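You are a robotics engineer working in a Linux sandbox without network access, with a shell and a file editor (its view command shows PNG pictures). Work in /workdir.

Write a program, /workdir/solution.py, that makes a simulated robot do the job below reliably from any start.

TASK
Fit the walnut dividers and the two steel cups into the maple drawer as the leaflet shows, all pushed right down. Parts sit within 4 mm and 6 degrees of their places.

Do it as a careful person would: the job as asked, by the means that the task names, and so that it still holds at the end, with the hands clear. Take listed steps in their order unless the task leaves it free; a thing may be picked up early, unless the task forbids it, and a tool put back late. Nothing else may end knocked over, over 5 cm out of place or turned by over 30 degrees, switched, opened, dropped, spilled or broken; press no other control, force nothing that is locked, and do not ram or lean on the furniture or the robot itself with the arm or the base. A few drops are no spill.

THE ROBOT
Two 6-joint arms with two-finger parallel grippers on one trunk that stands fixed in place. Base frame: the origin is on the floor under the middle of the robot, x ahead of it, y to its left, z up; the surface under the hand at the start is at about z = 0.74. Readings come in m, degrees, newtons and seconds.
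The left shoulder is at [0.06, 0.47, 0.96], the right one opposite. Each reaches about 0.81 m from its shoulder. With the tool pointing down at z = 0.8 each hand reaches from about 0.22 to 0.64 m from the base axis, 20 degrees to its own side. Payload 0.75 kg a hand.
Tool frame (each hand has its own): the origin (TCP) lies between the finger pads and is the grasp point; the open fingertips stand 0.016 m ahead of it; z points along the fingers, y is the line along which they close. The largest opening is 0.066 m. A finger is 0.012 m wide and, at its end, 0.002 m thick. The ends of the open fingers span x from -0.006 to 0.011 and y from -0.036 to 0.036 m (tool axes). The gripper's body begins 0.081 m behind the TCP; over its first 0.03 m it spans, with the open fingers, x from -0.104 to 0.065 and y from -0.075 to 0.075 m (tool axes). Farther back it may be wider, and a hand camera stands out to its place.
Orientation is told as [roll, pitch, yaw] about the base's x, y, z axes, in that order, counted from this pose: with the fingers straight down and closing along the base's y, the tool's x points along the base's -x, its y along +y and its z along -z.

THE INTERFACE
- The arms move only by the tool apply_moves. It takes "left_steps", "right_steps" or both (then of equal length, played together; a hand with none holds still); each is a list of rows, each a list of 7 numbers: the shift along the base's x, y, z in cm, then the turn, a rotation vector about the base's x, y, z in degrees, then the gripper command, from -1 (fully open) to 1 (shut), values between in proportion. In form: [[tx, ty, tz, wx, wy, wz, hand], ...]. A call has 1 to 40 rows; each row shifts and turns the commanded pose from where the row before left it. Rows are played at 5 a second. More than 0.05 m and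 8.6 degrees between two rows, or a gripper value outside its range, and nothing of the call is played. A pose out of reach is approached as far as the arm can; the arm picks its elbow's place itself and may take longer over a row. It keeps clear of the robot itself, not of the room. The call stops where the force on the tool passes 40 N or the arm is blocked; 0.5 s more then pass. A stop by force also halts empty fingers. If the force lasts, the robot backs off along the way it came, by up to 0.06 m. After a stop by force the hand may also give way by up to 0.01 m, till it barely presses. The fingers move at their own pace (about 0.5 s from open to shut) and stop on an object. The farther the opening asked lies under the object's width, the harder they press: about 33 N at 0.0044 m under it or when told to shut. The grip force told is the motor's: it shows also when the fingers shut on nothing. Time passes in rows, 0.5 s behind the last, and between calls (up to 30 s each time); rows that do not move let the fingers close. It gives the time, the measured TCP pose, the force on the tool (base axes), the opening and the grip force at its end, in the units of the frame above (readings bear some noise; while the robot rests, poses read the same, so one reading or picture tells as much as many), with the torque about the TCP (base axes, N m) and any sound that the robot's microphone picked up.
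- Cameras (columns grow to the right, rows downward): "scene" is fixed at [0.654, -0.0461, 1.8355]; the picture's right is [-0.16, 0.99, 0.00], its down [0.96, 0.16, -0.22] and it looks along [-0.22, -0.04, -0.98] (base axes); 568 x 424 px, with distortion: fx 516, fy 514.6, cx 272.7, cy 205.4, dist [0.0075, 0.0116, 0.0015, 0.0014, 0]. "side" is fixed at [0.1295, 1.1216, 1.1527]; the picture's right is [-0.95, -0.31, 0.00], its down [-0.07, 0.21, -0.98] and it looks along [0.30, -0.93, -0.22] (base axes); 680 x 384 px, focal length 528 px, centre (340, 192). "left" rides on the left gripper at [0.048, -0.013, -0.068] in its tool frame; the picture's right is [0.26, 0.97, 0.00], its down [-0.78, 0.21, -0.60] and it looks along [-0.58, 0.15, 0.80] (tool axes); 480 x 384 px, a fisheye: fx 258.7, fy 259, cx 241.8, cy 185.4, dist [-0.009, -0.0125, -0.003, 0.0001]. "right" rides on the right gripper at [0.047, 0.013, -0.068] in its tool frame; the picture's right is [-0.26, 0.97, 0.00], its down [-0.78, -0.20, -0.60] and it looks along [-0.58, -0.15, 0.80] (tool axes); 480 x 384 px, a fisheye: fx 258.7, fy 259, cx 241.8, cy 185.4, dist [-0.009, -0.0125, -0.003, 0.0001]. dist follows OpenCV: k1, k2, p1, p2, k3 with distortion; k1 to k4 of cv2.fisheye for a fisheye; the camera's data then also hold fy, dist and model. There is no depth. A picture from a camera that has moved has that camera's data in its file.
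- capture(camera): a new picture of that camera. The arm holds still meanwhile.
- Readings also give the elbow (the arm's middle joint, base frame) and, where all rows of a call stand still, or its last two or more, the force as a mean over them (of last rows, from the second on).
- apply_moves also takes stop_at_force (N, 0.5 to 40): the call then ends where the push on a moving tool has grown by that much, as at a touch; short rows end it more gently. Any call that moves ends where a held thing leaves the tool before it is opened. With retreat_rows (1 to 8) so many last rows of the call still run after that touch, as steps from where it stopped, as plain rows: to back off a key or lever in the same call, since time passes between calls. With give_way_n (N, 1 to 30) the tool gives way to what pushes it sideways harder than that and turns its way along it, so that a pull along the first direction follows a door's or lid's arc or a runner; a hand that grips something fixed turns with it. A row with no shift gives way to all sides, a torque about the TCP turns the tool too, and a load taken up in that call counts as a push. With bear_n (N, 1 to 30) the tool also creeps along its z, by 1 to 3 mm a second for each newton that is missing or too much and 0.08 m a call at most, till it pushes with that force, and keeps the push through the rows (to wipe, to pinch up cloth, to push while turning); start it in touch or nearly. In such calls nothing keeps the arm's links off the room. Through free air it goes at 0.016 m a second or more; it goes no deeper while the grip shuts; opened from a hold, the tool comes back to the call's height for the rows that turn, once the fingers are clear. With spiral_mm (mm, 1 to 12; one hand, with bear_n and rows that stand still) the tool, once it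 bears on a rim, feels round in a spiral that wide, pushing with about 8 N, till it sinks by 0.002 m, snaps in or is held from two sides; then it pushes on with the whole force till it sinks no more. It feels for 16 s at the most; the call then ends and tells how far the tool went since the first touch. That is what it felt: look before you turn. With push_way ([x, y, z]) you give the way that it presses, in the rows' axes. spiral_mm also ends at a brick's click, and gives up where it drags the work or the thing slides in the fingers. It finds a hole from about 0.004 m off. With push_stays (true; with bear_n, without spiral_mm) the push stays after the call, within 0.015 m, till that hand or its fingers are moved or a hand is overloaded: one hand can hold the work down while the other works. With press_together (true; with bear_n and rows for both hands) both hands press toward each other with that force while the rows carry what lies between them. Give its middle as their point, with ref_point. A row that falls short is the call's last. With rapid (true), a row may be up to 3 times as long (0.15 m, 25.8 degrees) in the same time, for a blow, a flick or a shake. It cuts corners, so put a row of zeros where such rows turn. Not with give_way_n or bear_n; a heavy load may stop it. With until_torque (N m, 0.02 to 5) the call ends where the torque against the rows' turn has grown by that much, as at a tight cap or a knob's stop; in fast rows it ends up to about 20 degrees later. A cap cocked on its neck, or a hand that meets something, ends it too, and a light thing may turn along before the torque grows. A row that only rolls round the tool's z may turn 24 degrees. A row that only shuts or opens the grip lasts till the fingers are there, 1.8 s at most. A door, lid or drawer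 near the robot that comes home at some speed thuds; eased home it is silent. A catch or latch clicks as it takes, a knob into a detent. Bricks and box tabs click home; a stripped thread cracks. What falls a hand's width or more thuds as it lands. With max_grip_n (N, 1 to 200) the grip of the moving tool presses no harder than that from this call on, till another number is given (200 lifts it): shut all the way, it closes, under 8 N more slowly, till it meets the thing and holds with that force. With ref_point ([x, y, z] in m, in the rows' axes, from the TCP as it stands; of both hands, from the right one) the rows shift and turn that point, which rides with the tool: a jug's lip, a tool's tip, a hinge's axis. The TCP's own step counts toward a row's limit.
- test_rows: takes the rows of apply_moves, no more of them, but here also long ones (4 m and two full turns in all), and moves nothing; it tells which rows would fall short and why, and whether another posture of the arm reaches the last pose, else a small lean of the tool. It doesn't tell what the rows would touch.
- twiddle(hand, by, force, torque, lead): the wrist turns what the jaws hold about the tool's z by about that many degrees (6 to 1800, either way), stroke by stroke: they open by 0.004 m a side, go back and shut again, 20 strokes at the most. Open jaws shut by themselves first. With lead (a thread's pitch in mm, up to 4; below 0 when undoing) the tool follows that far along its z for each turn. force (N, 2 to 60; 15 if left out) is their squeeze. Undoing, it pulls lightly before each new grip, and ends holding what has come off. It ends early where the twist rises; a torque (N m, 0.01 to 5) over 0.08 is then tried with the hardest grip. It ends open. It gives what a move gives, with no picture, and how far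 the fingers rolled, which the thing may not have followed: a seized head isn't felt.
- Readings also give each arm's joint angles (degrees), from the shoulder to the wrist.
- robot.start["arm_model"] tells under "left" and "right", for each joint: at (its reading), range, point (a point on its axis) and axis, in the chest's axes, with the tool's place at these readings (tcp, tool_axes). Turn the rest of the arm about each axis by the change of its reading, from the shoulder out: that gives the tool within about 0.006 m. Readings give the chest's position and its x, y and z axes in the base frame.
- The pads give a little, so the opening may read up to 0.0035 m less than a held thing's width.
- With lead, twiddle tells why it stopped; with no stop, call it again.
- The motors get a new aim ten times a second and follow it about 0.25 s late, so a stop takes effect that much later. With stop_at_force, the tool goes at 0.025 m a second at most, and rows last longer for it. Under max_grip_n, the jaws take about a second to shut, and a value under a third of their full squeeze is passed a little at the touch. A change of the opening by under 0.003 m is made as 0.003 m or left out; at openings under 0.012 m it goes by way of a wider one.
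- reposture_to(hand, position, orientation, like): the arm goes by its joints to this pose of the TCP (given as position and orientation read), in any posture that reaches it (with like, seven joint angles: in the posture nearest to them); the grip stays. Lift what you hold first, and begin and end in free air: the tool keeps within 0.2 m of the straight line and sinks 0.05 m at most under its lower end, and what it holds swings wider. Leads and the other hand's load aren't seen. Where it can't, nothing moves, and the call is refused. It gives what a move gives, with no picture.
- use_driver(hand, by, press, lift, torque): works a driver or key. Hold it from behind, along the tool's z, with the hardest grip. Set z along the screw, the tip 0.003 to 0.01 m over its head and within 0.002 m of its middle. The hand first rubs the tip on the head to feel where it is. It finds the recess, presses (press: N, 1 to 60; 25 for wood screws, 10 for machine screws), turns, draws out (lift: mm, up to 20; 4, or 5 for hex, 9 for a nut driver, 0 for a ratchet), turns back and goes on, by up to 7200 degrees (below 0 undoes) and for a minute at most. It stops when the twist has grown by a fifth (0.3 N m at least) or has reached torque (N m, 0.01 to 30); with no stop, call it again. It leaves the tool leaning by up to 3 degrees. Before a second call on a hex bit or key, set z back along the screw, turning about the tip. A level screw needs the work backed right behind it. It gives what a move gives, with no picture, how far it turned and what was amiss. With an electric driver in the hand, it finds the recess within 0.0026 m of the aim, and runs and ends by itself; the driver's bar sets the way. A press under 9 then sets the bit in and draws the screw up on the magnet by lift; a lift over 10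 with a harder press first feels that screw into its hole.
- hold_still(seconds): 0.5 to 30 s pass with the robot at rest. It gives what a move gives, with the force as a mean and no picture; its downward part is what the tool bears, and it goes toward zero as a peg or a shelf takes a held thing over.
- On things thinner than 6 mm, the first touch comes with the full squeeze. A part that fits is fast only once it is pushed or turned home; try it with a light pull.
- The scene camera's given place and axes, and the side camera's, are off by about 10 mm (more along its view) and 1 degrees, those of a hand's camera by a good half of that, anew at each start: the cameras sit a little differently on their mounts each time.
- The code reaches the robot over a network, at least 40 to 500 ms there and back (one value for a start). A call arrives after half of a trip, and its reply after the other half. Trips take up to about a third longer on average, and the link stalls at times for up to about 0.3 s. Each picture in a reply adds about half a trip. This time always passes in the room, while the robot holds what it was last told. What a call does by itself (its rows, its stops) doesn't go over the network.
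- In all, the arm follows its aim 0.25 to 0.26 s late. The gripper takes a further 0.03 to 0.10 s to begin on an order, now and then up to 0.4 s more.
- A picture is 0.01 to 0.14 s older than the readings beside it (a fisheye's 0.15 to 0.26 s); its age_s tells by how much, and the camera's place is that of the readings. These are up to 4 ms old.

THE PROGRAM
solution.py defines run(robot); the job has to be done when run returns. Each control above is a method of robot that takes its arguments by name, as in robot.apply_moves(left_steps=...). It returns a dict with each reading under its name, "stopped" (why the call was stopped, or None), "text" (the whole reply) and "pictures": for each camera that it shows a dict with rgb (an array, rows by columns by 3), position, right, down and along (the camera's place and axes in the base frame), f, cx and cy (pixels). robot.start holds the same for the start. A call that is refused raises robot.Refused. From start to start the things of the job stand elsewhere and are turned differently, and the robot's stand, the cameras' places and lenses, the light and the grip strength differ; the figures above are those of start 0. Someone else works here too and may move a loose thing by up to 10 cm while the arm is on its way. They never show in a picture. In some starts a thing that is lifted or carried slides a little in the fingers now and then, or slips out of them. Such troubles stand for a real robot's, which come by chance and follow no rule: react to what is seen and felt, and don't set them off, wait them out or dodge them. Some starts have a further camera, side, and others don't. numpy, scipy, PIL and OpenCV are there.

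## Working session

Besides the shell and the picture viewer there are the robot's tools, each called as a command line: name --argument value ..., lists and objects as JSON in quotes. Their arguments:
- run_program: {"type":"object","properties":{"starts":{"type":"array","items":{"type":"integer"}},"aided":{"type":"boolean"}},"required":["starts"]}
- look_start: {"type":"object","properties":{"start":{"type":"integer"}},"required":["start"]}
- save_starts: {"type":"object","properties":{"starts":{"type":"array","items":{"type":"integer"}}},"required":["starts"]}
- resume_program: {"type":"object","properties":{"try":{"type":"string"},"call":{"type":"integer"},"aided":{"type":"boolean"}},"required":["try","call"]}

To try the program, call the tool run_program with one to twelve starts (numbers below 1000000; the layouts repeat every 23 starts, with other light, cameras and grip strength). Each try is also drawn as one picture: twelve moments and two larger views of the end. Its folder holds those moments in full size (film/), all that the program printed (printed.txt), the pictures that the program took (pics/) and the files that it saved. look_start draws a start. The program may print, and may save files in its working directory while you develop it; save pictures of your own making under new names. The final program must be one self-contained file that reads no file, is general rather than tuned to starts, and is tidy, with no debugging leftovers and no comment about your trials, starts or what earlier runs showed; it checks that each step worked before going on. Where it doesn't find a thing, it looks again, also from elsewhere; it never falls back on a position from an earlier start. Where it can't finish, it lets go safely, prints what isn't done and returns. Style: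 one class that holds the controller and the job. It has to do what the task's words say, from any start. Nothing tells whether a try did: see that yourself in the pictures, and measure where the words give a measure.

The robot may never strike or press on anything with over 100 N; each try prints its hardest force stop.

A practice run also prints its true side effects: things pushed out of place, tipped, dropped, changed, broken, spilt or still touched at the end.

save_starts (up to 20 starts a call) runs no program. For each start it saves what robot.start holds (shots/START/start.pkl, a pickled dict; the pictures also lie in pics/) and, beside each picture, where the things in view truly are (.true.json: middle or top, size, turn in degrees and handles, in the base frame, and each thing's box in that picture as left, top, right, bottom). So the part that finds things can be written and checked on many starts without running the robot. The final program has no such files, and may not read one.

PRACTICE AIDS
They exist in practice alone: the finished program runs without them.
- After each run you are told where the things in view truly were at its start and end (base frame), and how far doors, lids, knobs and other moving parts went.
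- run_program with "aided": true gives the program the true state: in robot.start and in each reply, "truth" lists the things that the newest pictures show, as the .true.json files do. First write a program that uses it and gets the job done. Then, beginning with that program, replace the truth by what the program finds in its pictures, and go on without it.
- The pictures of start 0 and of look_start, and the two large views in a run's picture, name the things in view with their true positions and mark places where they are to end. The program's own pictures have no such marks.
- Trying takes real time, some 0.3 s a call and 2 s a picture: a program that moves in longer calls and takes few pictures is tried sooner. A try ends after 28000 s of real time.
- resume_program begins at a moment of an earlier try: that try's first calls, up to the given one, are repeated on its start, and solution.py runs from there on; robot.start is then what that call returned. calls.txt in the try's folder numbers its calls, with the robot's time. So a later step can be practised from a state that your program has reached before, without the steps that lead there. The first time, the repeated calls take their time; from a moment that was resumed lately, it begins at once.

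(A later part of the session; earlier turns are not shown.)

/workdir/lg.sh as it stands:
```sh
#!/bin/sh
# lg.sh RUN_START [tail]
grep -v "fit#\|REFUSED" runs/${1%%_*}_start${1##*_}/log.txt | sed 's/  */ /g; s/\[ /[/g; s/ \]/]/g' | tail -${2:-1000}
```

run_program --starts '[284,293,298,276,279,282,283,287,288,290,291,292]'

```text
start 284: the program ran to its end; ended at 1161 s after 498 calls; force stops 0; side effects: none; picture: runs/024_start284/film.png
truly, at the start (base frame, m): maple drawer middle [0.459, 0.001, 0.79], turned -88.0 degrees; long divider middle [0.424, -0.248, 0.771], turned -6.0 degrees; notched cross divider middle [0.412, -0.353, 0.771], turned -6.0 degrees; medium divider middle [0.441, 0.241, 0.771], turned 8.0 degrees; short divider middle [0.317, 0.225, 0.771], turned 8.0 degrees; square steel cup middle [0.563, 0.313, 0.776], turned -48.0 degrees; long divider middle [0.418, -0.3, 0.771], turned -6.0 degrees; notched cross divider middle [0.406, -0.406, 0.771], turned -6.0 degrees; medium divider middle [0.434, 0.296, 0.771], turned 8.0 degrees; short divider middle [0.31, 0.279, 0.771], turned 8.0 degrees; square steel cup middle [0.474, 0.381, 0.776], turned 67.0 degrees; short divider rest middle [0.383, 0.261, 0.749], turned -82.0 degrees; long divider rest middle [0.415, -0.327, 0.749], turned -96.0 degrees; drawer leaflet middle [0.714, -0.02, 0.873], turned -90.0 degrees
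truly, at the end (base frame, m): maple drawer middle [0.459, 0.001, 0.79], turned -88.0 degrees; long divider middle [0.479, -0.016, 0.774], turned -88.0 degrees; notched cross divider middle [0.463, -0.108, 0.774], turned 2.0 degrees; medium divider middle [0.528, 0.015, 0.774], turned -178.0 degrees; short divider middle [0.446, -0.047, 0.774], turned 2.0 degrees; square steel cup middle [0.373, 0.103, 0.785], turned 92.0 degrees; long divider middle [0.411, -0.018, 0.774], turned -88.0 degrees; notched cross divider middle [0.458, 0.075, 0.774], turned 2.0 degrees; medium divider middle [0.53, -0.044, 0.774], turned -178.0 degrees; short divider middle [0.376, 0.011, 0.774], turned -178.0 degrees; square steel cup middle [0.381, -0.141, 0.785], turned 92.0 degrees; long divider rest middle [0.414, -0.329, 0.749], turned -96.0 degrees
the left arm was stopped: stopped in row 5 (left hand): the held thing left the tool; the commanded pose is now the measured one; looking again
the medium divider has left the left hand
placed 10 sim 1161 real 1561 cpu 182 pics 249

start 293: the program ran to its end; ended at 1092 s after 504 calls; force stops 0; side effects: none; picture: runs/024_start293/film.png
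truly, at the start (base frame, m): maple drawer middle [0.442, -0.094, 0.79], turned -85.0 degrees; long divider middle [0.458, -0.368, 0.771], turned 1.0 degrees; notched cross divider middle [0.461, -0.474, 0.771], turned 1.0 degrees; medium divider middle [0.421, 0.184, 0.771], turned -6.0 degrees; short divider middle [0.296, 0.196, 0.771], turned -6.0 degrees; square steel cup middle [0.565, 0.172, 0.776], turned -152.0 degrees; long divider middle [0.459, -0.421, 0.771], turned 1.0 degrees; notched cross divider middle [0.462, -0.527, 0.771], turned 1.0 degrees; medium divider middle [0.426, 0.238, 0.771], turned -6.0 degrees; short divider middle [0.302, 0.25, 0.771], turned -6.0 degrees; square steel cup middle [0.648, 0.19, 0.776], turned -176.0 degrees; short divider rest middle [0.369, 0.216, 0.749], turned -96.0 degrees; long divider rest middle [0.46, -0.448, 0.749], turned -89.0 degrees; drawer leaflet middle [0.713, -0.103, 0.873], turned -91.0 degrees
truly, at the end (base frame, m): maple drawer middle [0.442, -0.094, 0.79], turned -85.0 degrees; long divider middle [0.395, -0.115, 0.774], turned -85.0 degrees; notched cross divider middle [0.451, -0.202, 0.774], turned 5.0 degrees; medium divider middle [0.515, -0.135, 0.774], turned -175.0 degrees; short divider middle [0.358, -0.087, 0.774], turned -176.0 degrees; square steel cup middle [0.37, -0.241, 0.785], turned -176.0 degrees; long divider middle [0.463, -0.11, 0.774], turned -85.0 degrees; notched cross divider middle [0.436, -0.02, 0.774], turned 5.0 degrees; medium divider middle [0.51, -0.076, 0.774], turned -175.0 degrees; short divider middle [0.432, -0.142, 0.774], turned 5.0 degrees; square steel cup middle [0.352, 0.005, 0.785], turned 93.0 degrees; long divider rest middle [0.46, -0.448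, 0.749], turned -89.0 degrees
the steel cup is not right down; looking again
placed 10 sim 1092 real 1518 cpu 202 pics 239

start 298: the program ran to its end; ended at 1272 s after 553 calls; force stops 0; side effects: none; picture: runs/024_start298/film.png
truly, at the start (base frame, m): maple drawer middle [0.517, -0.044, 0.79], turned 1.0 degrees; long divider middle [0.552, -0.269, 0.771], turned 4.0 degrees; notched cross divider middle [0.56, -0.375, 0.771], turned 4.0 degrees; medium divider middle [0.5, 0.205, 0.771], turned -27.0 degrees; short divider middle [0.389, 0.262, 0.771], turned -27.0 degrees; square steel cup middle [0.731, 0.278, 0.776], turned -82.0 degrees; long divider middle [0.556, -0.322, 0.771], turned 4.0 degrees; notched cross divider middle [0.564, -0.428, 0.771], turned 4.0 degrees; medium divider middle [0.525, 0.254, 0.771], turned -27.0 degrees; short divider middle [0.414, 0.311, 0.771], turned -27.0 degrees; square steel cup middle [0.644, 0.337, 0.776], turned 125.0 degrees; short divider rest middle [0.464, 0.255, 0.749], turned -117.0 degrees; long divider rest middle [0.558, -0.349, 0.749], turned -86.0 degrees
truly, at the end (base frame, m): maple drawer middle [0.478, -0.048, 0.79], turned 2.0 degrees; long divider middle [0.494, -0.029, 0.774], turned 2.0 degrees; notched cross divider middle [0.586, -0.045, 0.774], turned 92.0 degrees; medium divider middle [0.522, 0.022, 0.774], turned -88.0 degrees; short divider middle [0.467, -0.133, 0.774], turned 92.0 degrees; square steel cup middle [0.376, -0.136, 0.785], turned -178.0 degrees; long divider middle [0.497, -0.097, 0.774], turned 2.0 degrees; notched cross divider middle [0.404, -0.051, 0.774], turned 92.0 degrees; medium divider middle [0.463, 0.02, 0.774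], turned -89.0 degrees; short divider middle [0.525, -0.062, 0.774], turned 92.0 degrees; square steel cup middle [0.621, -0.126, 0.785], turned 2.0 degrees
placed 10 sim 1272 real 1613 cpu 158 pics 258

start 276: the program ran to its end; ended at 1047 s after 469 calls; force stops 0; side effects: none; picture: runs/024_start276/film.png
truly, at the start (base frame, m): maple drawer middle [0.466, -0.067, 0.79], turned -89.0 degrees; long divider middle [0.533, -0.327, 0.771], turned -2.0 degrees; notched cross divider middle [0.53, -0.433, 0.771], turned -2.0 degrees; medium divider middle [0.511, 0.224, 0.771], turned 1.0 degrees; short divider middle [0.386, 0.222, 0.771], turned 1.0 degrees; square steel cup middle [0.615, 0.2, 0.776], turned 164.0 degrees; long divider middle [0.532, -0.38, 0.771], turned -2.0 degrees; notched cross divider middle [0.528, -0.486, 0.771], turned -2.0 degrees; medium divider middle [0.51, 0.279, 0.771], turned 1.0 degrees; short divider middle [0.385, 0.277, 0.771], turned 1.0 degrees; square steel cup middle [0.643, 0.295, 0.776], turned -162.0 degrees; long divider rest middle [0.531, -0.407, 0.749], turned -92.0 degrees; drawer leaflet middle [0.759, -0.073, 0.873], turned -93.0 degrees
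truly, at the end (base frame, m): maple drawer middle [0.466, -0.067, 0.79], turned -89.0 degrees; long divider middle [0.418, -0.085, 0.774], turned -89.0 degrees; notched cross divider middle [0.464, 0.007, 0.774], turned 2.0 degrees; medium divider middle [0.536, -0.112, 0.774], turned -178.0 degrees; short divider middle [0.384, -0.056, 0.774], turned -178.0 degrees; square steel cup middle [0.381, 0.037, 0.785], turned -179.0 degrees; long divider middle [0.486, -0.083, 0.774], turned 91.0 degrees; notched cross divider middle [0.469, -0.176, 0.774], turned 1.0 degrees; medium divider middle [0.535, -0.052, 0.774], turned -178.0 degrees; short divider middle [0.452, -0.114, 0.774], turned 1.0 degrees; square steel cup middle [0.387, -0.21, 0.785], turned -88.0 degrees
placed 10 sim 1047 real 1443 cpu 170 pics 228

start 279: the program ran to its end; ended at 1122 s after 476 calls; force stops 0; side effects: none; picture: runs/024_start279/film.png
truly, at the start (base frame, m): maple drawer middle [0.501, 0.003, 0.79], turned -91.0 degrees; long divider middle [0.477, -0.278, 0.771], turned 1.0 degrees; notched cross divider middle [0.478, -0.384, 0.771], turned 1.0 degrees; medium divider middle [0.502, 0.239, 0.771], turned 1.0 degrees; short divider middle [0.378, 0.237, 0.771], turned 1.0 degrees; square steel cup middle [0.624, 0.241, 0.776], turned -12.0 degrees; long divider middle [0.478, -0.331, 0.771], turned 1.0 degrees; notched cross divider middle [0.479, -0.437, 0.771], turned 1.0 degrees; medium divider middle [0.502, 0.294, 0.771], turned 1.0 degrees; short divider middle [0.377, 0.292, 0.771], turned 1.0 degrees; square steel cup middle [0.632, 0.339, 0.776], turned 120.0 degrees; long divider rest middle [0.478, -0.358, 0.749], turned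 -89.0 degrees; short divider rest middle [0.447, 0.266, 0.749], turned -89.0 degrees; drawer leaflet middle [0.764, -0.02, 0.873], turned -90.0 degrees
truly, at the end (base frame, m): maple drawer middle [0.501, 0.003, 0.79], turned -91.0 degrees; long divider middle [0.452, -0.013, 0.774], turned -91.0 degrees; notched cross divider middle [0.5, -0.105, 0.774], turned -1.0 degrees; medium divider middle [0.57, 0.015, 0.774], turned -2.0 degrees; short divider middle [0.417, 0.017, 0.774], turned 0.0 degrees; square steel cup middle [0.421, 0.109, 0.785], turned 179.0 degrees; long divider middle [0.521, -0.014, 0.774], turned -91.0 degrees; notched cross divider middle [0.503, 0.077, 0.774], turned -1.0 degrees; medium divider middle [0.57, -0.045, 0.774], turned 178.0 degrees; short divider middle [0.486, -0.043, 0.774], turned 179.0 degrees; square steel cup middle [0.417, -0.136, 0.785], turned -1.0 degrees
the right arm was stopped: stopped in row 5 (right hand): the held thing left the tool; the commanded pose is now the measured one; looking again
the notched cross divider has left the right hand
placed 10 sim 1121 real 1493 cpu 168 pics 235

start 282: the program ran to its end; ended at 1137 s after 452 calls; force stops 0; side effects: none; picture: runs/024_start282/film.png
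truly, at the start (base frame, m): maple drawer middle [0.423, 0.043, 0.79], turned 93.0 degrees; long divider middle [0.436, -0.206, 0.771], turned 5.0 degrees; notched cross divider middle [0.446, -0.311, 0.771], turned 5.0 degrees; medium divider middle [0.428, 0.296, 0.771], turned -34.0 degrees; short divider middle [0.324, 0.365, 0.771], turned -34.0 degrees; square steel cup middle [0.562, 0.292, 0.776], turned -90.0 degrees; long divider middle [0.441, -0.258, 0.771], turned 5.0 degrees; notched cross divider middle [0.451, -0.364, 0.771], turned 5.0 degrees; medium divider middle [0.459, 0.342, 0.771], turned -34.0 degrees; short divider middle [0.355, 0.411, 0.771], turned -34.0 degrees; square steel cup middle [0.622, 0.379, 0.776], turned 161.0 degrees; short divider rest middle [0.398, 0.349, 0.749], turned -124.0 degrees; long divider rest middle [0.444, -0.285, 0.749], turned -85.0 degrees
truly, at the end (base frame, m): maple drawer middle [0.423, 0.043, 0.79], turned 93.0 degrees; long divider middle [0.471, 0.063, 0.774], turned 93.0 degrees; notched cross divider middle [0.417, 0.152, 0.774], turned -177.0 degrees; medium divider middle [0.352, 0.087, 0.774], turned -177.0 degrees; short divider middle [0.508, 0.035, 0.774], turned -177.0 degrees; square steel cup middle [0.513, -0.057, 0.785], turned -87.0 degrees; long divider middle [0.403, 0.059, 0.774], turned -87.0 degrees; notched cross divider middle [0.427, -0.031, 0.774], turned -177.0 degrees; medium divider middle [0.355, 0.027, 0.774], turned 3.0 degrees; short divider middle [0.435, 0.091, 0.774], turned -177.0 degrees; square steel cup middle [0.497, 0.187, 0.785], turned -176.0 degrees; short divider rest middle [0.397, 0.349, 0.749], turned -123.0 degrees
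the steel cup is not where it should be; looking again
the steel cup is not where it should be; looking again
the steel cup is not where it should be; looking again
placed 10 sim 1137 real 1547 cpu 222 pics 230

start 283: the program ran to its end; ended at 904 s after 430 calls; force stops 0; side effects: none; picture: runs/024_start283/film.png
truly, at the start (base frame, m): maple drawer middle [0.417, 0.009, 0.79], turned -92.0 degrees; long divider middle [0.457, -0.276, 0.771], turned -3.0 degrees; notched cross divider middle [0.452, -0.382, 0.771], turned -3.0 degrees; medium divider middle [0.456, 0.245, 0.771], turned -6.0 degrees; short divider middle [0.332, 0.257, 0.771], turned -6.0 degrees; square steel cup middle [0.595, 0.265, 0.776], turned -98.0 degrees; long divider middle [0.455, -0.329, 0.771], turned -3.0 degrees; notched cross divider middle [0.449, -0.435, 0.771], turned -3.0 degrees; medium divider middle [0.462, 0.299, 0.771], turned -6.0 degrees; short divider middle [0.337, 0.312, 0.771], turned -6.0 degrees; square steel cup middle [0.477, 0.39, 0.776], turned 6.0 degrees; short divider rest middle [0.404, 0.277, 0.749], turned -96.0 degrees; long divider rest middle [0.453, -0.356, 0.749], turned -93.0 degrees; drawer leaflet middle [0.676, -0.029, 0.873], turned -90.0 degrees
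truly, at the end (base frame, m): maple drawer middle [0.417, 0.009, 0.79], turned -92.0 degrees; long divider middle [0.367, -0.006, 0.774], turned -92.0 degrees; notched cross divider middle [0.412, -0.1, 0.774], turned -3.0 degrees; medium divider middle [0.486, 0.019, 0.774], turned 177.0 degrees; short divider middle [0.333, 0.025, 0.774], turned 177.0 degrees; square steel cup middle [0.338, 0.118, 0.785], turned 87.0 degrees; long divider middle [0.435, -0.009, 0.774], turned -92.0 degrees; notched cross divider middle [0.42, 0.083, 0.774], turned -2.0 degrees; medium divider middle [0.483, -0.041, 0.774], turned 178.0 degrees; short divider middle [0.4, -0.038, 0.774], turned 178.0 degrees; square steel cup middle [0.328, -0.127, 0.785], turned 178.0 degrees
placed 10 sim 904 real 1265 cpu 143 pics 220

start 287: the program ran to its end; ended at 1143 s after 484 calls; force stops 0; side effects: none; picture: runs/024_start287/film.png
truly, at the start (base frame, m): maple drawer middle [0.469, 0.048, 0.79], turned 98.0 degrees; long divider middle [0.463, -0.224, 0.771], turned -5.0 degrees; notched cross divider middle [0.455, -0.33, 0.771], turned -5.0 degrees; medium divider middle [0.496, 0.287, 0.771], turned -4.0 degrees; short divider middle [0.372, 0.295, 0.771], turned -4.0 degrees; square steel cup middle [0.647, 0.3, 0.776], turned 7.0 degrees; long divider middle [0.459, -0.277, 0.771], turned -5.0 degrees; notched cross divider middle [0.451, -0.383, 0.771], turned -5.0 degrees; medium divider middle [0.5, 0.342, 0.771], turned -4.0 degrees; short divider middle [0.375, 0.35, 0.771], turned -4.0 degrees; square steel cup middle [0.608, 0.421, 0.776], turned -174.0 degrees; short divider rest middle [0.443, 0.318, 0.749], turned -94.0 degrees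; long divider rest middle [0.457, -0.304, 0.749], turned -95.0 degrees
truly, at the end (base frame, m): maple drawer middle [0.469, 0.048, 0.79], turned 98.0 degrees; long divider middle [0.448, 0.063, 0.774], turned 98.0 degrees; notched cross divider middle [0.455, 0.156, 0.774], turned -172.0 degrees; medium divider middle [0.395, 0.086, 0.774], turned -172.0 degrees; short divider middle [0.478, 0.097, 0.774], turned 8.0 degrees; square steel cup middle [0.532, 0.199, 0.785], turned 98.0 degrees; long divider middle [0.515, 0.072, 0.774], turned 98.0 degrees; notched cross divider middle [0.479, -0.025, 0.774], turned -172.0 degrees; medium divider middle [0.403, 0.026, 0.774], turned -172.0 degrees; short divider middle [0.553, 0.047, 0.774], turned -172.0 degrees; square steel cup middle [0.565, -0.045, 0.785], turned 98.0 degrees
the steel cup is not where it should be; looking again
the steel cup is not right down; looking again
placed 10 sim 1143 real 1508 cpu 199 pics 234

start 288: the program ran to its end; ended at 1107 s after 461 calls; force stops 0; side effects: none; picture: runs/024_start288/film.png
truly, at the start (base frame, m): maple drawer middle [0.485, 0.102, 0.79], turned -82.0 degrees; long divider middle [0.494, -0.169, 0.771], turned -2.0 degrees; notched cross divider middle [0.49, -0.275, 0.771], turned -2.0 degrees; medium divider middle [0.455, 0.351, 0.771], turned -14.0 degrees; short divider middle [0.334, 0.382, 0.771], turned -14.0 degrees; square steel cup middle [0.605, 0.428, 0.776], turned -27.0 degrees; long divider middle [0.492, -0.222, 0.771], turned -2.0 degrees; notched cross divider middle [0.488, -0.328, 0.771], turned -2.0 degrees; medium divider middle [0.469, 0.404, 0.771], turned -14.0 degrees; short divider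 middle [0.348, 0.436, 0.771], turned -14.0 degrees; square steel cup middle [0.738, 0.39, 0.776], turned 70.0 degrees; short divider rest middle [0.408, 0.391, 0.749], turned -104.0 degrees; long divider rest middle [0.491, -0.249, 0.749], turned -92.0 degrees
truly, at the end (base frame, m): maple drawer middle [0.485, 0.102, 0.79], turned -82.0 degrees; long divider middle [0.506, 0.088, 0.774], turned 98.0 degrees; notched cross divider middle [0.5, -0.005, 0.774], turned 8.0 degrees; medium divider middle [0.552, 0.124, 0.774], turned -173.0 degrees; short divider middle [0.477, 0.054, 0.774], turned -172.0 degrees; square steel cup middle [0.388, 0.196, 0.785], turned -173.0 degrees; long divider middle [0.439, 0.079, 0.774], turned 98.0 degrees; notched cross divider middle [0.475, 0.176, 0.774], turned 8.0 degrees; medium divider middle [0.56, 0.065, 0.774], turned -173.0 degrees; short divider middle [0.401, 0.103, 0.774], turned 8.0 degrees; square steel cup middle [0.423, -0.049, 0.785], turned 8.0 degrees; short divider rest middle [0.408, 0.392, 0.749], turned -104.0 degrees
placed 10 sim 1107 real 1435 cpu 145 pics 224

start 290: the program ran to its end; ended at 916 s after 447 calls; force stops 0; side effects: none; picture: runs/024_start290/film.png
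truly, at the start (base frame, m): maple drawer middle [0.422, 0.0, 0.79], turned -86.0 degrees; long divider middle [0.43, -0.239, 0.771], turned 1.0 degrees; notched cross divider middle [0.432, -0.345, 0.771], turned 1.0 degrees; medium divider middle [0.458, 0.291, 0.771], turned 13.0 degrees; short divider middle [0.336, 0.263, 0.771], turned 13.0 degrees; square steel cup middle [0.657, 0.244, 0.776], turned -179.0 degrees; long divider middle [0.431, -0.292, 0.771], turned 1.0 degrees; notched cross divider middle [0.433, -0.398, 0.771], turned 1.0 degrees; medium divider middle [0.445, 0.344, 0.771], turned 13.0 degrees; short divider middle [0.324, 0.317, 0.771], turned 13.0 degrees; square steel cup middle [0.646, 0.358, 0.776], turned 37.0 degrees; short divider rest middle [0.398, 0.306, 0.749], turned -77.0 degrees; long divider rest middle [0.432, -0.319, 0.749], turned -89.0 degrees; drawer leaflet middle [0.707, -0.036, 0.873], turned -88.0 degrees
truly, at the end (base frame, m): maple drawer middle [0.422, 0.0, 0.79], turned -86.0 degrees; long divider middle [0.374, -0.02, 0.774], turned 94.0 degrees; notched cross divider middle [0.429, -0.108, 0.774], turned 4.0 degrees; medium divider middle [0.494, -0.042, 0.774], turned -176.0 degrees; short divider middle [0.41, -0.047, 0.774], turned -176.0 degrees; square steel cup middle [0.349, -0.146, 0.785], turned 94.0 degrees; long divider middle [0.442, -0.015, 0.774], turned -86.0 degrees; notched cross divider middle [0.416, 0.074, 0.774], turned 4.0 degrees; medium divider middle [0.489, 0.018, 0.774], turned -177.0 degrees; short divider middle [0.338, 0.007, 0.774], turned -175.0 degrees; square steel cup middle [0.332, 0.1, 0.785], turned -176.0 degrees
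placed 10 sim 916 real 1287 cpu 141 pics 226

start 291: the program ran to its end; ended at 1010 s after 474 calls; force stops 0; side effects: none; picture: runs/024_start291/film.png
truly, at the start (base frame, m): maple drawer middle [0.476, 0.033, 0.79], turned -93.0 degrees; long divider middle [0.5, -0.208, 0.771], turned -1.0 degrees; notched cross divider middle [0.498, -0.314, 0.771], turned -1.0 degrees; medium divider middle [0.47, 0.31, 0.771], turned -21.0 degrees; short divider middle [0.353, 0.355, 0.771], turned -21.0 degrees; square steel cup middle [0.605, 0.279, 0.776], turned -18.0 degrees; long divider middle [0.499, -0.261, 0.771], turned -1.0 degrees; notched cross divider middle [0.496, -0.367, 0.771], turned -1.0 degrees; medium divider middle [0.49, 0.362, 0.771], turned -21.0 degrees; short divider middle [0.373, 0.407, 0.771], turned -21.0 degrees; square steel cup middle [0.637, 0.393, 0.776], turned -138.0 degrees; short divider rest middle [0.429, 0.356, 0.749], turned -111.0 degrees; long divider rest middle [0.498, -0.288, 0.749], turned -91.0 degrees
truly, at the end (base frame, m): maple drawer middle [0.477, 0.032, 0.79], turned -92.0 degrees; long divider middle [0.495, 0.014, 0.774], turned 88.0 degrees; notched cross divider middle [0.473, -0.076, 0.774], turned -2.0 degrees; medium divider middle [0.546, 0.042, 0.774], turned 177.0 degrees; short divider middle [0.394, 0.048, 0.774], turned -2.0 degrees; square steel cup middle [0.397, 0.14, 0.785], turned 178.0 degrees; long divider middle [0.428, 0.017, 0.774], turned 88.0 degrees; notched cross divider middle [0.48, 0.106, 0.774], turned -2.0 degrees; medium divider middle [0.544, -0.018, 0.774], turned -3.0 degrees; short divider middle [0.46, -0.015, 0.774], turned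 178.0 degrees; square steel cup middle [0.39, -0.105, 0.785], turned 88.0 degrees; short divider rest middle [0.429, 0.356, 0.749], turned -111.0 degrees
the left arm does not reach; looking again
the steel cup is not where it should be; looking again
placed 10 sim 1010 real 1441 cpu 158 pics 240

start 292: the program ran to its end; ended at 951 s after 440 calls; force stops 0; side effects: none; picture: runs/024_start292/film.png
truly, at the start (base frame, m): maple drawer middle [0.444, 0.035, 0.79], turned -88.0 degrees; long divider middle [0.51, -0.214, 0.771], turned -4.0 degrees; notched cross divider middle [0.503, -0.319, 0.771], turned -4.0 degrees; medium divider middle [0.461, 0.303, 0.771], turned -28.0 degrees; short divider middle [0.351, 0.362, 0.771], turned -28.0 degrees; square steel cup middle [0.625, 0.308, 0.776], turned -99.0 degrees; long divider middle [0.506, -0.267, 0.771], turned -4.0 degrees; notched cross divider middle [0.5, -0.372, 0.771], turned -4.0 degrees; medium divider middle [0.487, 0.352, 0.771], turned -28.0 degrees; short divider middle [0.377, 0.41, 0.771], turned -28.0 degrees; square steel cup middle [0.711, 0.351, 0.776], turned 46.0 degrees; short divider rest middle [0.426, 0.353, 0.749], turned -118.0 degrees; long divider rest middle [0.505, -0.294, 0.749], turned -94.0 degrees
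truly, at the end (base frame, m): maple drawer middle [0.444, 0.035, 0.79], turned -88.0 degrees; long divider middle [0.463, 0.019, 0.774], turned 92.0 degrees; notched cross divider middle [0.442, 0.11, 0.774], turned 2.0 degrees; medium divider middle [0.514, -0.01, 0.774], turned -178.0 degrees; short divider middle [0.361, 0.046, 0.774], turned 2.0 degrees; square steel cup middle [0.358, 0.138, 0.785], turned 91.0 degrees; long divider middle [0.396, 0.017, 0.774], turned 92.0 degrees; notched cross divider middle [0.448, -0.073, 0.774], turned 2.0 degrees; medium divider middle [0.512, 0.05, 0.774], turned -178.0 degrees; short divider middle [0.431, -0.012, 0.774], turned -178.0 degrees; square steel cup middle [0.366, -0.108, 0.785], turned -88.0 degrees; short divider rest middle [0.426, 0.355, 0.749], turned -118.0 degrees
placed 10 sim 951 real 1350 cpu 144 pics 224
```

```bash
cd /workdir && for r in 024_282 024_287 024_291 023_271 023_272 023_257 023_262; do echo == $r; f=runs/${r%%_*}_start${r##*_}/log.txt; grep -B5 -A9 "SETBACK the steel cup is not where" $f | grep -v "drawer+long\|REFUSED\|^--" | sed 's/  */ /g; s/\[ /[/g; s/ \]/]/g' | cut -c1-120; done
```

```text
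== 024_282
[342 750s] PLAN cup pick cost 1.0 left at=0,26 w=1 lean=-0 cam=+1 lift 5 [123.3 -83.4]
 fit#366 left cup 0.51 [0.3 1.7 -0.2 -0. 0. 2.4]
 fit#367 left cup 0.52 [-0.6 2.3 -0.3 -0. 0. 4.]
[345 767s] SETBACK the steel cup is not where it should be gaps [29.6, 66.0]
 fit#369 scene cup 0.59 [0.1 -0.1 -0. -0. -0. 0.1]
 fit#370 scene cup 0.60 [0.6 -0. -0. -0. 0. 1.8]
 fit#371 scene cup 0.55 [-1.4 -1.5 -0. -0. 0. -1.2]
 fit#372 scene cup 0.58 [-1.7 -1.9 -0. -0. 0. -1.5]
[348 784s] PLAN cup pick cost 1.0 left at=0,26 w=1 lean=-0 cam=+1 lift 5 [123.3 -83.4]
 fit#374 left cup 0.46 [1.9 2.5 0.3 0. -0. 1.9]
 fit#375 left cup 0.48 [1.2 2.6 -0.4 -0. 0. 4.7]
[350 802s] SETBACK the steel cup is not where it should be gaps [29.6, 66.0]
 fit#377 scene cup 0.53 [0.2 0.1 -0. -0. -0. 0.3]
 fit#378 scene cup 0.62 [0.4 -0. -0. -0. 0. 2.3]
 fit#381 left cup 0.42 [2.7 4. 0.1 0. 0. 3.9]
 fit#382 right cup 0.00 [0. 0. 0. 0. 0. -0.]
 fit#383 scene cup 0.56 [-0.5 -0.5 -0. -0. 0. -0.7]
 fit#384 left cup 0.00 [0. -0. -0. 0. 0. -0.]
[403 1001s] PLAN cup pick cost 3.6 left at=-26,0 w=1 lean=-38 cam=+1 lift 5 [-123.3 -83.4]
 fit#626 left cup 0.17 [-0. -0.4 0. 0. -0. 1.2]
 fit#627 left cup 0.35 [-8.1 -1.4 -0. 0. 0. 2.5]
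[406 1017s] SETBACK the steel cup is not where it should be gaps [28.9, 66.0]
 fit#629 scene cup 0.39 [-2. 2.8 0. 0. -0. -0.6]
 fit#630 scene cup 0.39 [-1.9 3.6 0. 0. -0. -1.3]
 fit#631 scene cup 0.43 [0.6 1.4 0. 0. -0. -0.5]
locate cup scene True [546.6 322.4 776.] -1
[410 1037s] PLAN cup pick cost 3.6 left at=-26,0 w=1 lean=-38 cam=+1 lift 5 [-123.3 -83.4]
 fit#633 left cup 0.68 [-0.1 -1.2 -0.1 0. 0. 2.8]
== 024_287
 fit#359 left cup 0.57 [0.5 -0.5 -0.1 -0. 0. 0.6]
 fit#360 left cup 0.57 [0.5 -0.5 -0.2 -0. 0. 0.6]
 fit#361 left cup 0.27 [0.2 -0.8 0.2 -0.1 -0. -0.4]
 fit#362 left cup 0.31 [2. 0.5 0. 0. 0. -5.]
[370 780s] SETBACK the steel cup is not where it should be gaps [28.9, 66.0]
 fit#364 scene cup 0.36 [-0.7 1. 0. -0. -0. 0.3]
 fit#365 scene cup 0.42 [-1.9 1.5 0. -0. -0. 0.2]
 fit#366 scene cup 0.76 [-1.5 -2.5 -0.1 -0. 0. 0.3]
locate cup scene True [652.5 354.5 776.] 5
 fit#367 scene cup 0.79 [-0.5 -0.7 -0. 0. 0. -1.3]
[376 803s] PLAN cup pick cost 1.6 left at=-26,5 w=1 lean=-7 cam=-1 lift 5 [123.3 -83.4]
== 024_291
[422 867s] PLAN cup pick cost 3.1 left at=26,-5 w=1 lean=-38 cam=-1 lift 5 [123.3 -83.4]
 fit#462 left cup 0.48 [-1.8 -0.3 -0.2 -0. 0. -0.9]
 fit#463 left cup 0.41 [-2.3 0.4 -0.2 -0. 0. -1.6]
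[425 878s] SETBACK the steel cup is not where it should be gaps [29.1, 65.9]
 fit#465 scene cup 0.73 [-0.5 -0.5 -0. -0. -0. 0.4]
 fit#466 scene cup 0.68 [-0.5 -0.6 -0. -0. -0. 0.6]
[429 898s] PLAN cup pick cost 3.2 left at=5,26 w=1 lean=37 cam=+1 lift 5 [123.3 -83.4]
 fit#468 left cup 0.80 [0. 1.9 -0.9 0.1 0.1 -2.6]
 fit#469 left cup 0.69 [-0.6 0.8 -1.7 -0. 0.2 -0.2]
 fit#470 left cup 0.74 [-0.8 0.9 -1.8 0.1 0.2 -0.5]
== 023_271
[393 797s] PLAN cup pick cost 4.4 left at=26,-5 w=1 lean=-45 cam=+1 lift 5 [123.3 -83.4]
 fit#450 left cup 0.11 [0.9 0.2 0. -0. -0. -0.2]
 fit#451 left cup 0.11 [0.9 0.2 0. 0. -0. 0.1]
[396 812s] SETBACK the steel cup is not where it should be gaps [28.9, 66.0]
 fit#453 scene cup 0.10 [-0.1 0. -0. -0. 0. -0.1]
 fit#454 scene cup 0.08 [0.3 0.7 0. 0. -0. -0.8]
 fit#455 scene cup 0.60 [-1.1 -2.2 -0.1 0. 0. 1.5]
locate cup scene True [0.12] [571.9 291.8 776.] 6
[399 827s] PLAN cup pick cost 4.4 left at=26,-5 w=1 lean=-45 cam=+1 lift 5 [123.3 -83.4]
 fit#457 left cup 0.80 [-0.5 0.1 -0.1 -0. 0. 2.4]
== 023_272
 fit#459 left cup 0.27 [5.1 -11.8 2.4 -0.1 -0.3 -2.2]
 fit#460 left cup 0.27 [5.1 -11.8 1.9 -0.1 -0.2 -2.3]
[429 940s] SETBACK the steel cup is not where it should be gaps [66.0, 65.7]
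 fit#462 scene cup 0.00 [-0.1 -0.1 -0. -0. -0. 0.]
 fit#463 scene cup 0.00 [-2.3 -0.3 -0. -0. -0. -0.1]
 fit#464 scene cup 0.31 [-0.1 -2. -0. 0. 0. 0.2]
locate cup scene False [0.03] [736.6 357.8 776.] 2
== 023_257
[389 841s] PLAN cup pick cost 2.7 left at=26,-0 w=1 lean=-30 cam=-1 lift 5 [123.3 -83.4]
 fit#407 left cup 0.46 [-0.8 -1. -0.2 -0. 0. -0.6]
 fit#408 left cup 0.50 [0.3 0.6 -0. -0. -0. -2.2]
[392 854s] SETBACK the steel cup is not where it should be gaps [29.1, 65.9]
 fit#410 scene cup 0.61 [-0.2 0.4 -0. -0. -0. 0.6]
 fit#411 scene cup 0.63 [-0.1 0.4 -0. -0. -0. 0.5]
[397 877s] PLAN cup pick cost 2.6 left at=26,-0 w=1 lean=-30 cam=-1 lift 5 [123.3 -83.4]
 fit#413 left cup 0.55 [1.1 0.9 -0.1 -0. 0. -1.1]
 fit#414 left cup 0.48 [1.7 0.7 -0. 0. 0. -2.7]
 fit#415 left cup 0.58 [-0.1 -0.1 -0.6 -0. 0.1 -0.5]
 fit#416 left cup 0.54 [0.8 -1.5 -0.3 -0. 0. 2.5]
== 023_262
[362 726s] PLAN cup pick cost 1.0 left at=0,26 w=1 lean=0 cam=-1 lift 5 [-123.3 -83.4]
 fit#363 left cup 0.50 [-0.9 0.8 -0. -0. 0.1 1.2]
 fit#364 left cup 0.43 [-0.1 -4.4 -0.1 -0. 0. 1.]
[365 752s] SETBACK the steel cup is not where it should be gaps [28.9, 66.0]
 fit#366 scene cup 0.54 [0.5 0.8 -0. 0. -0. -0.7]
 fit#367 scene cup 0.62 [1. -0. -0.1 -0. -0. -7.8]
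 fit#368 scene cup 0.62 [-0.1 0. -0.1 -0. 0. 0.7]
 fit#369 scene cup 0.62 [-0.2 0. -0.1 -0. 0. 0.9]
[368 766s] PLAN cup pick cost 1.0 left at=0,26 w=1 lean=0 cam=-1 lift 5 [-123.3 -83.4]
 fit#371 left cup 0.69 [0.9 -2.9 -2.3 -0.2 0.2 2.7]
 fit#372 left cup 0.68 [0.9 -2.6 -1.9 -0.2 0.2 3.4]
```

```bash
cd /workdir && for r in 024_293 024_287; do echo == $r; ./lg.sh $r 2000 | grep -B7 -A8 "not right down" | cut -c1-150; done; echo; ./lg.sh 024_291 2000 | grep -B6 -A4 "does not reach" | cut -c1-150
```

```text
== 024_293
[418 860s] wig1.3 cup [0.7 -0.4 55.] [0.7 -0.2 55.1] F [2.4 -4.3 -2.5] inhand [0.7 -0.3 -1.2 0.3 1.9 -0.3]
[421 869s] wig1.3 cup [-0.2 -0.5 39.7] [-0.2 -0.3 39.7] F [1.4 -2.8 -3.5] inhand [0.8 -0.3 -1.1 0.4 2.1 -0.3]
[424 872s] down cup [-0.7 11.1 22.4] [-0.7 11.3 22.1] F [0.5 -0.2 0.6] inhand [-1.8 -0.4 -8.1 0.2 -7.2 -0.4]
[427 874s] down cup [0.5 2.1 4.8] [0.5 2. 4.6] F [-4.3 8. 15.] inhand [-2. -0.2 -7.7 0.1 -9.9 -0.4]
[430 877s] down cup [0.9 -0.9 6.3] [0.9 -0.8 6.2] F [-1.6 6.1 20.6] inhand [-3.3 -0.2 -7.9 0.2 -11.6 -0.5]
[433 886s] wig1.7 cup [0.6 -1.7 8.2] [0.6 -1.4 8.3] F [0.4 2.9 9.2] inhand [-4. -0.2 -8.5 0.2 -12.6 -0.4]
[438 892s] seated cup [-0.3 -0. 3.5] [-0.3 -0. 3.2] F [-0.4 -0.7 -1.1] inhand 
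[438 892s] SETBACK the steel cup is not right down gaps [66.0, 65.6]
[447] IDENTIFY#0 cup True drawer [357. 3.3 786.7] [0.01, -0.0, 1.0]
[450 966s] PLAN cup pick cost 5.6 left at=0,19 w=54 lean=-45 cam=-1 right at=26,-5 w=1 lean=22 cam=+1
[459 988s] PLAN cup held cost 4.1 left at=-0,18 w=54 lean=-45 cam=-1 right at=26,-10 w=1 lean=15 cam=-1
[473 1025s] PLAN cup held cost 0.7 right at=26,-11 w=1 lean=14 cam=-1 lift 5 [123.3 -83.4]
[478 1043s] first cup [-0.7 -5.2 101.2] [-0.7 -5.2 100.7] F [0.3 0.4 -1.] inhand [1.4 -1.4 -1.8 -0.2 -0.2 0.]
[481 1045s] hover cup [-0.1 0.3 79.3] [-0.1 0.3 79.3] F [0.7 0.6 0.9] inhand [1. -1.6 -1.9 -0.2 -0.6 0.1]
[484 1047s] hover cup [-0.1 0.7 69.9] [-0.1 0.8 69.9] F [0.7 1.5 0.] inhand [0.9 -1.7 -2.3 -0.3 -1. -0.]
[487 1056s] wig1.3 cup [0.1 1.2 54.4] [0.1 1.1 54.2] F [-0.4 -0.6 0.3] inhand [0.6 -1.7 -2.3 -0.3 -1.1 -0.1]
== 024_287
[448 1006s] hover cup [-0.3 -0.7 80.2] [-0.3 -1. 79.8] F [-2.5 -2.1 -1.4] inhand [-1.7 0.2 0.8 0.1 -1.5 0.4]
[451 1008s] hover cup [0.1 -0.1 68.5] [0.1 -0.3 68.2] F [1.5 1.6 0.4] inhand [-1.3 0.2 1.1 0.1 -0.8 0.5]
[454 1018s] wig1.3 cup [-1. 0. 54.3] [-1. -0.1 54.2] F [2.9 3.7 -1.] inhand [-1.3 0.3 1.2 0.1 -0.8 0.6]
[457 1028s] wig1.3 cup [-0.7 1.4 40.5] [-0.7 1.4 40.3] F [6.3 6.7 0.] inhand [-1.4 0.3 1.2 0.1 -0.9 0.6]
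[460 1032s] down cup [1.7 1.8 18.4] [1.7 1.5 18.7] F [0. -1.8 1.5] inhand [-1.4 0.3 1.1 0.1 -1.2 0.6]
[463 1035s] down cup [-0.6 2.1 5.] [-0.6 2.1 5.] F [0.5 0.1 1.1] inhand [-1.5 0.3 1. 0.1 -1.3 0.6]
[468 1042s] seated cup [0.2 0. 2.7] [0.2 0. 3.3] F [4.8 5.7 -1.3] inhand 
[468 1042s] SETBACK the steel cup is not right down gaps [66.0, 66.0]
[476] IDENTIFY#0 cup False None [0. 0. -1000.] [0.0, 0.0, 1.0]
[481] IDENTIFY#1 cup True drawer [571.5 -44.3 785.4] [0.0, -0.0, 1.0]

[208 429s] first medium [-1.8 2. 99.] [-1.8 1.8 99.1] F [-0.9 1.1 -0.5] inhand [0.9 0.2 -1.4 0.1 -0.6 0.]
[211 431s] hover medium [1.4 -0.5 77.1] [1.4 -0.3 78.2] F [5.7 -6.3 0.1] inhand [0.7 0.1 -1.4 0.1 -0.8 0.1]
[214 433s] hover medium [2.5 -1.9 64.] [2.5 -2.1 65.] F [-3.6 3.4 1.] inhand [0.6 0.1 -1.7 0.1 -0.9 0.1]
[217 442s] wig1.3 medium [-0.5 1.5 60.5] [-0.5 2.1 59.5] F [-2.6 0.9 4.5] inhand [0.2 0.1 -1.6 0.2 -0.6 0.1]
[220 451s] wig1.7 medium [-0.4 0.7 55.7] [-0.4 0.5 55.] F [-3.7 2.5 0.2] inhand [0.3 0.1 -1.5 0.3 -0.1 0.]
[223 460s] wig1.3 medium [-0.9 2.2 59.8] [-2.3 3.9 43.8] F [-11.9 9.5 8.4] inhand [0.3 -0. -1.8 0.3 9.9 0.]
[223 460s] SETBACK the left arm does not reach gaps [6.1, 65.6]
[227 471s] PLAN medium held cost 10.6 left at=2,-0 w=7 lean=-12 cam=-1 right at=-35,0 w=7 lean=53 cam=-1
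[241 509s] PLAN medium held cost 3.9 right at=-36,-0 w=7 lean=52 cam=-1 lift 24 [30. 68.6]
[246 526s] first medium [1.8 3. 96.6] [1.8 3. 94.1] F [-1.6 -1.4 0.5] inhand [-0.2 0. 1.3 0.1 1.6 0.1]
[249 528s] hover medium [1.6 0.2 78.9] [1.6 0.3 78.5] F [0.3 0.4 0.6] inhand [-0.1 -0. 1.7 0.1 1.9 0.2]
```

```bash
cd /workdir && ls && wc -l src/*.py && cat build.sh && diff -r src src_024 && echo same
```

```text
anA.py
anA2.py
build.sh
core.py
dev.py
ed.py
expA.py
expB.py
fit2.py
fit3.py
fitgeo.py
kin.py
lg.sh
lib0.py
mont.py
ov.py
ov2.py
pics
runs
shots
solution.py
src
src_010
src_012
src_019
src_022
src_024
start0
t1.py
t2.py
t3.py
t4.py
t5.py
t6.py
t7.py
t_arm.py
t_bench.py
t_bev.py
t_bev2.py
t_cal.py
t_cal2.py
t_cal3.py
t_cal4.py
t_clear.py
t_col.py
t_col2.py
t_cue.py
t_drawer.py
t_dstat.py
t_find.py
t_fric.py
t_fric2.py
t_fric3.py
t_fric4.py
t_fric5.py
t_fric6.py
t_fric7.py
t_gate.py
t_hand.py
t_hunt.py
t_hunt0.py
t_id1.py
t_id2.py
t_id3.py
t_lug.py
t_mock.py
t_mount.py
t_own.py
t_plan.py
t_rack.py
t_replan.py
t_rest.py
t_scene.py
t_set.py
t_tau.py
t_tau2.py
t_touch.py
t_track.py
t_why.py
t_why2.py
t_why3.py
t_wig.py
t_z.py
tmp
vis.py
zoom.py
   289 src/a_head.py
   101 src/b_model.py
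   258 src/c_eyes.py
   107 src/c_find.py
   118 src/c_hunt.py
   139 src/d_move.py
   165 src/e_plan.py
   355 src/f_job.py
   126 src/z_dev.py
  1658 total
#!/bin/bash
cd /workdir && cat src/[a-y]_*.py src/z_dev.py > solution.py && python -c "import solution"
same
```

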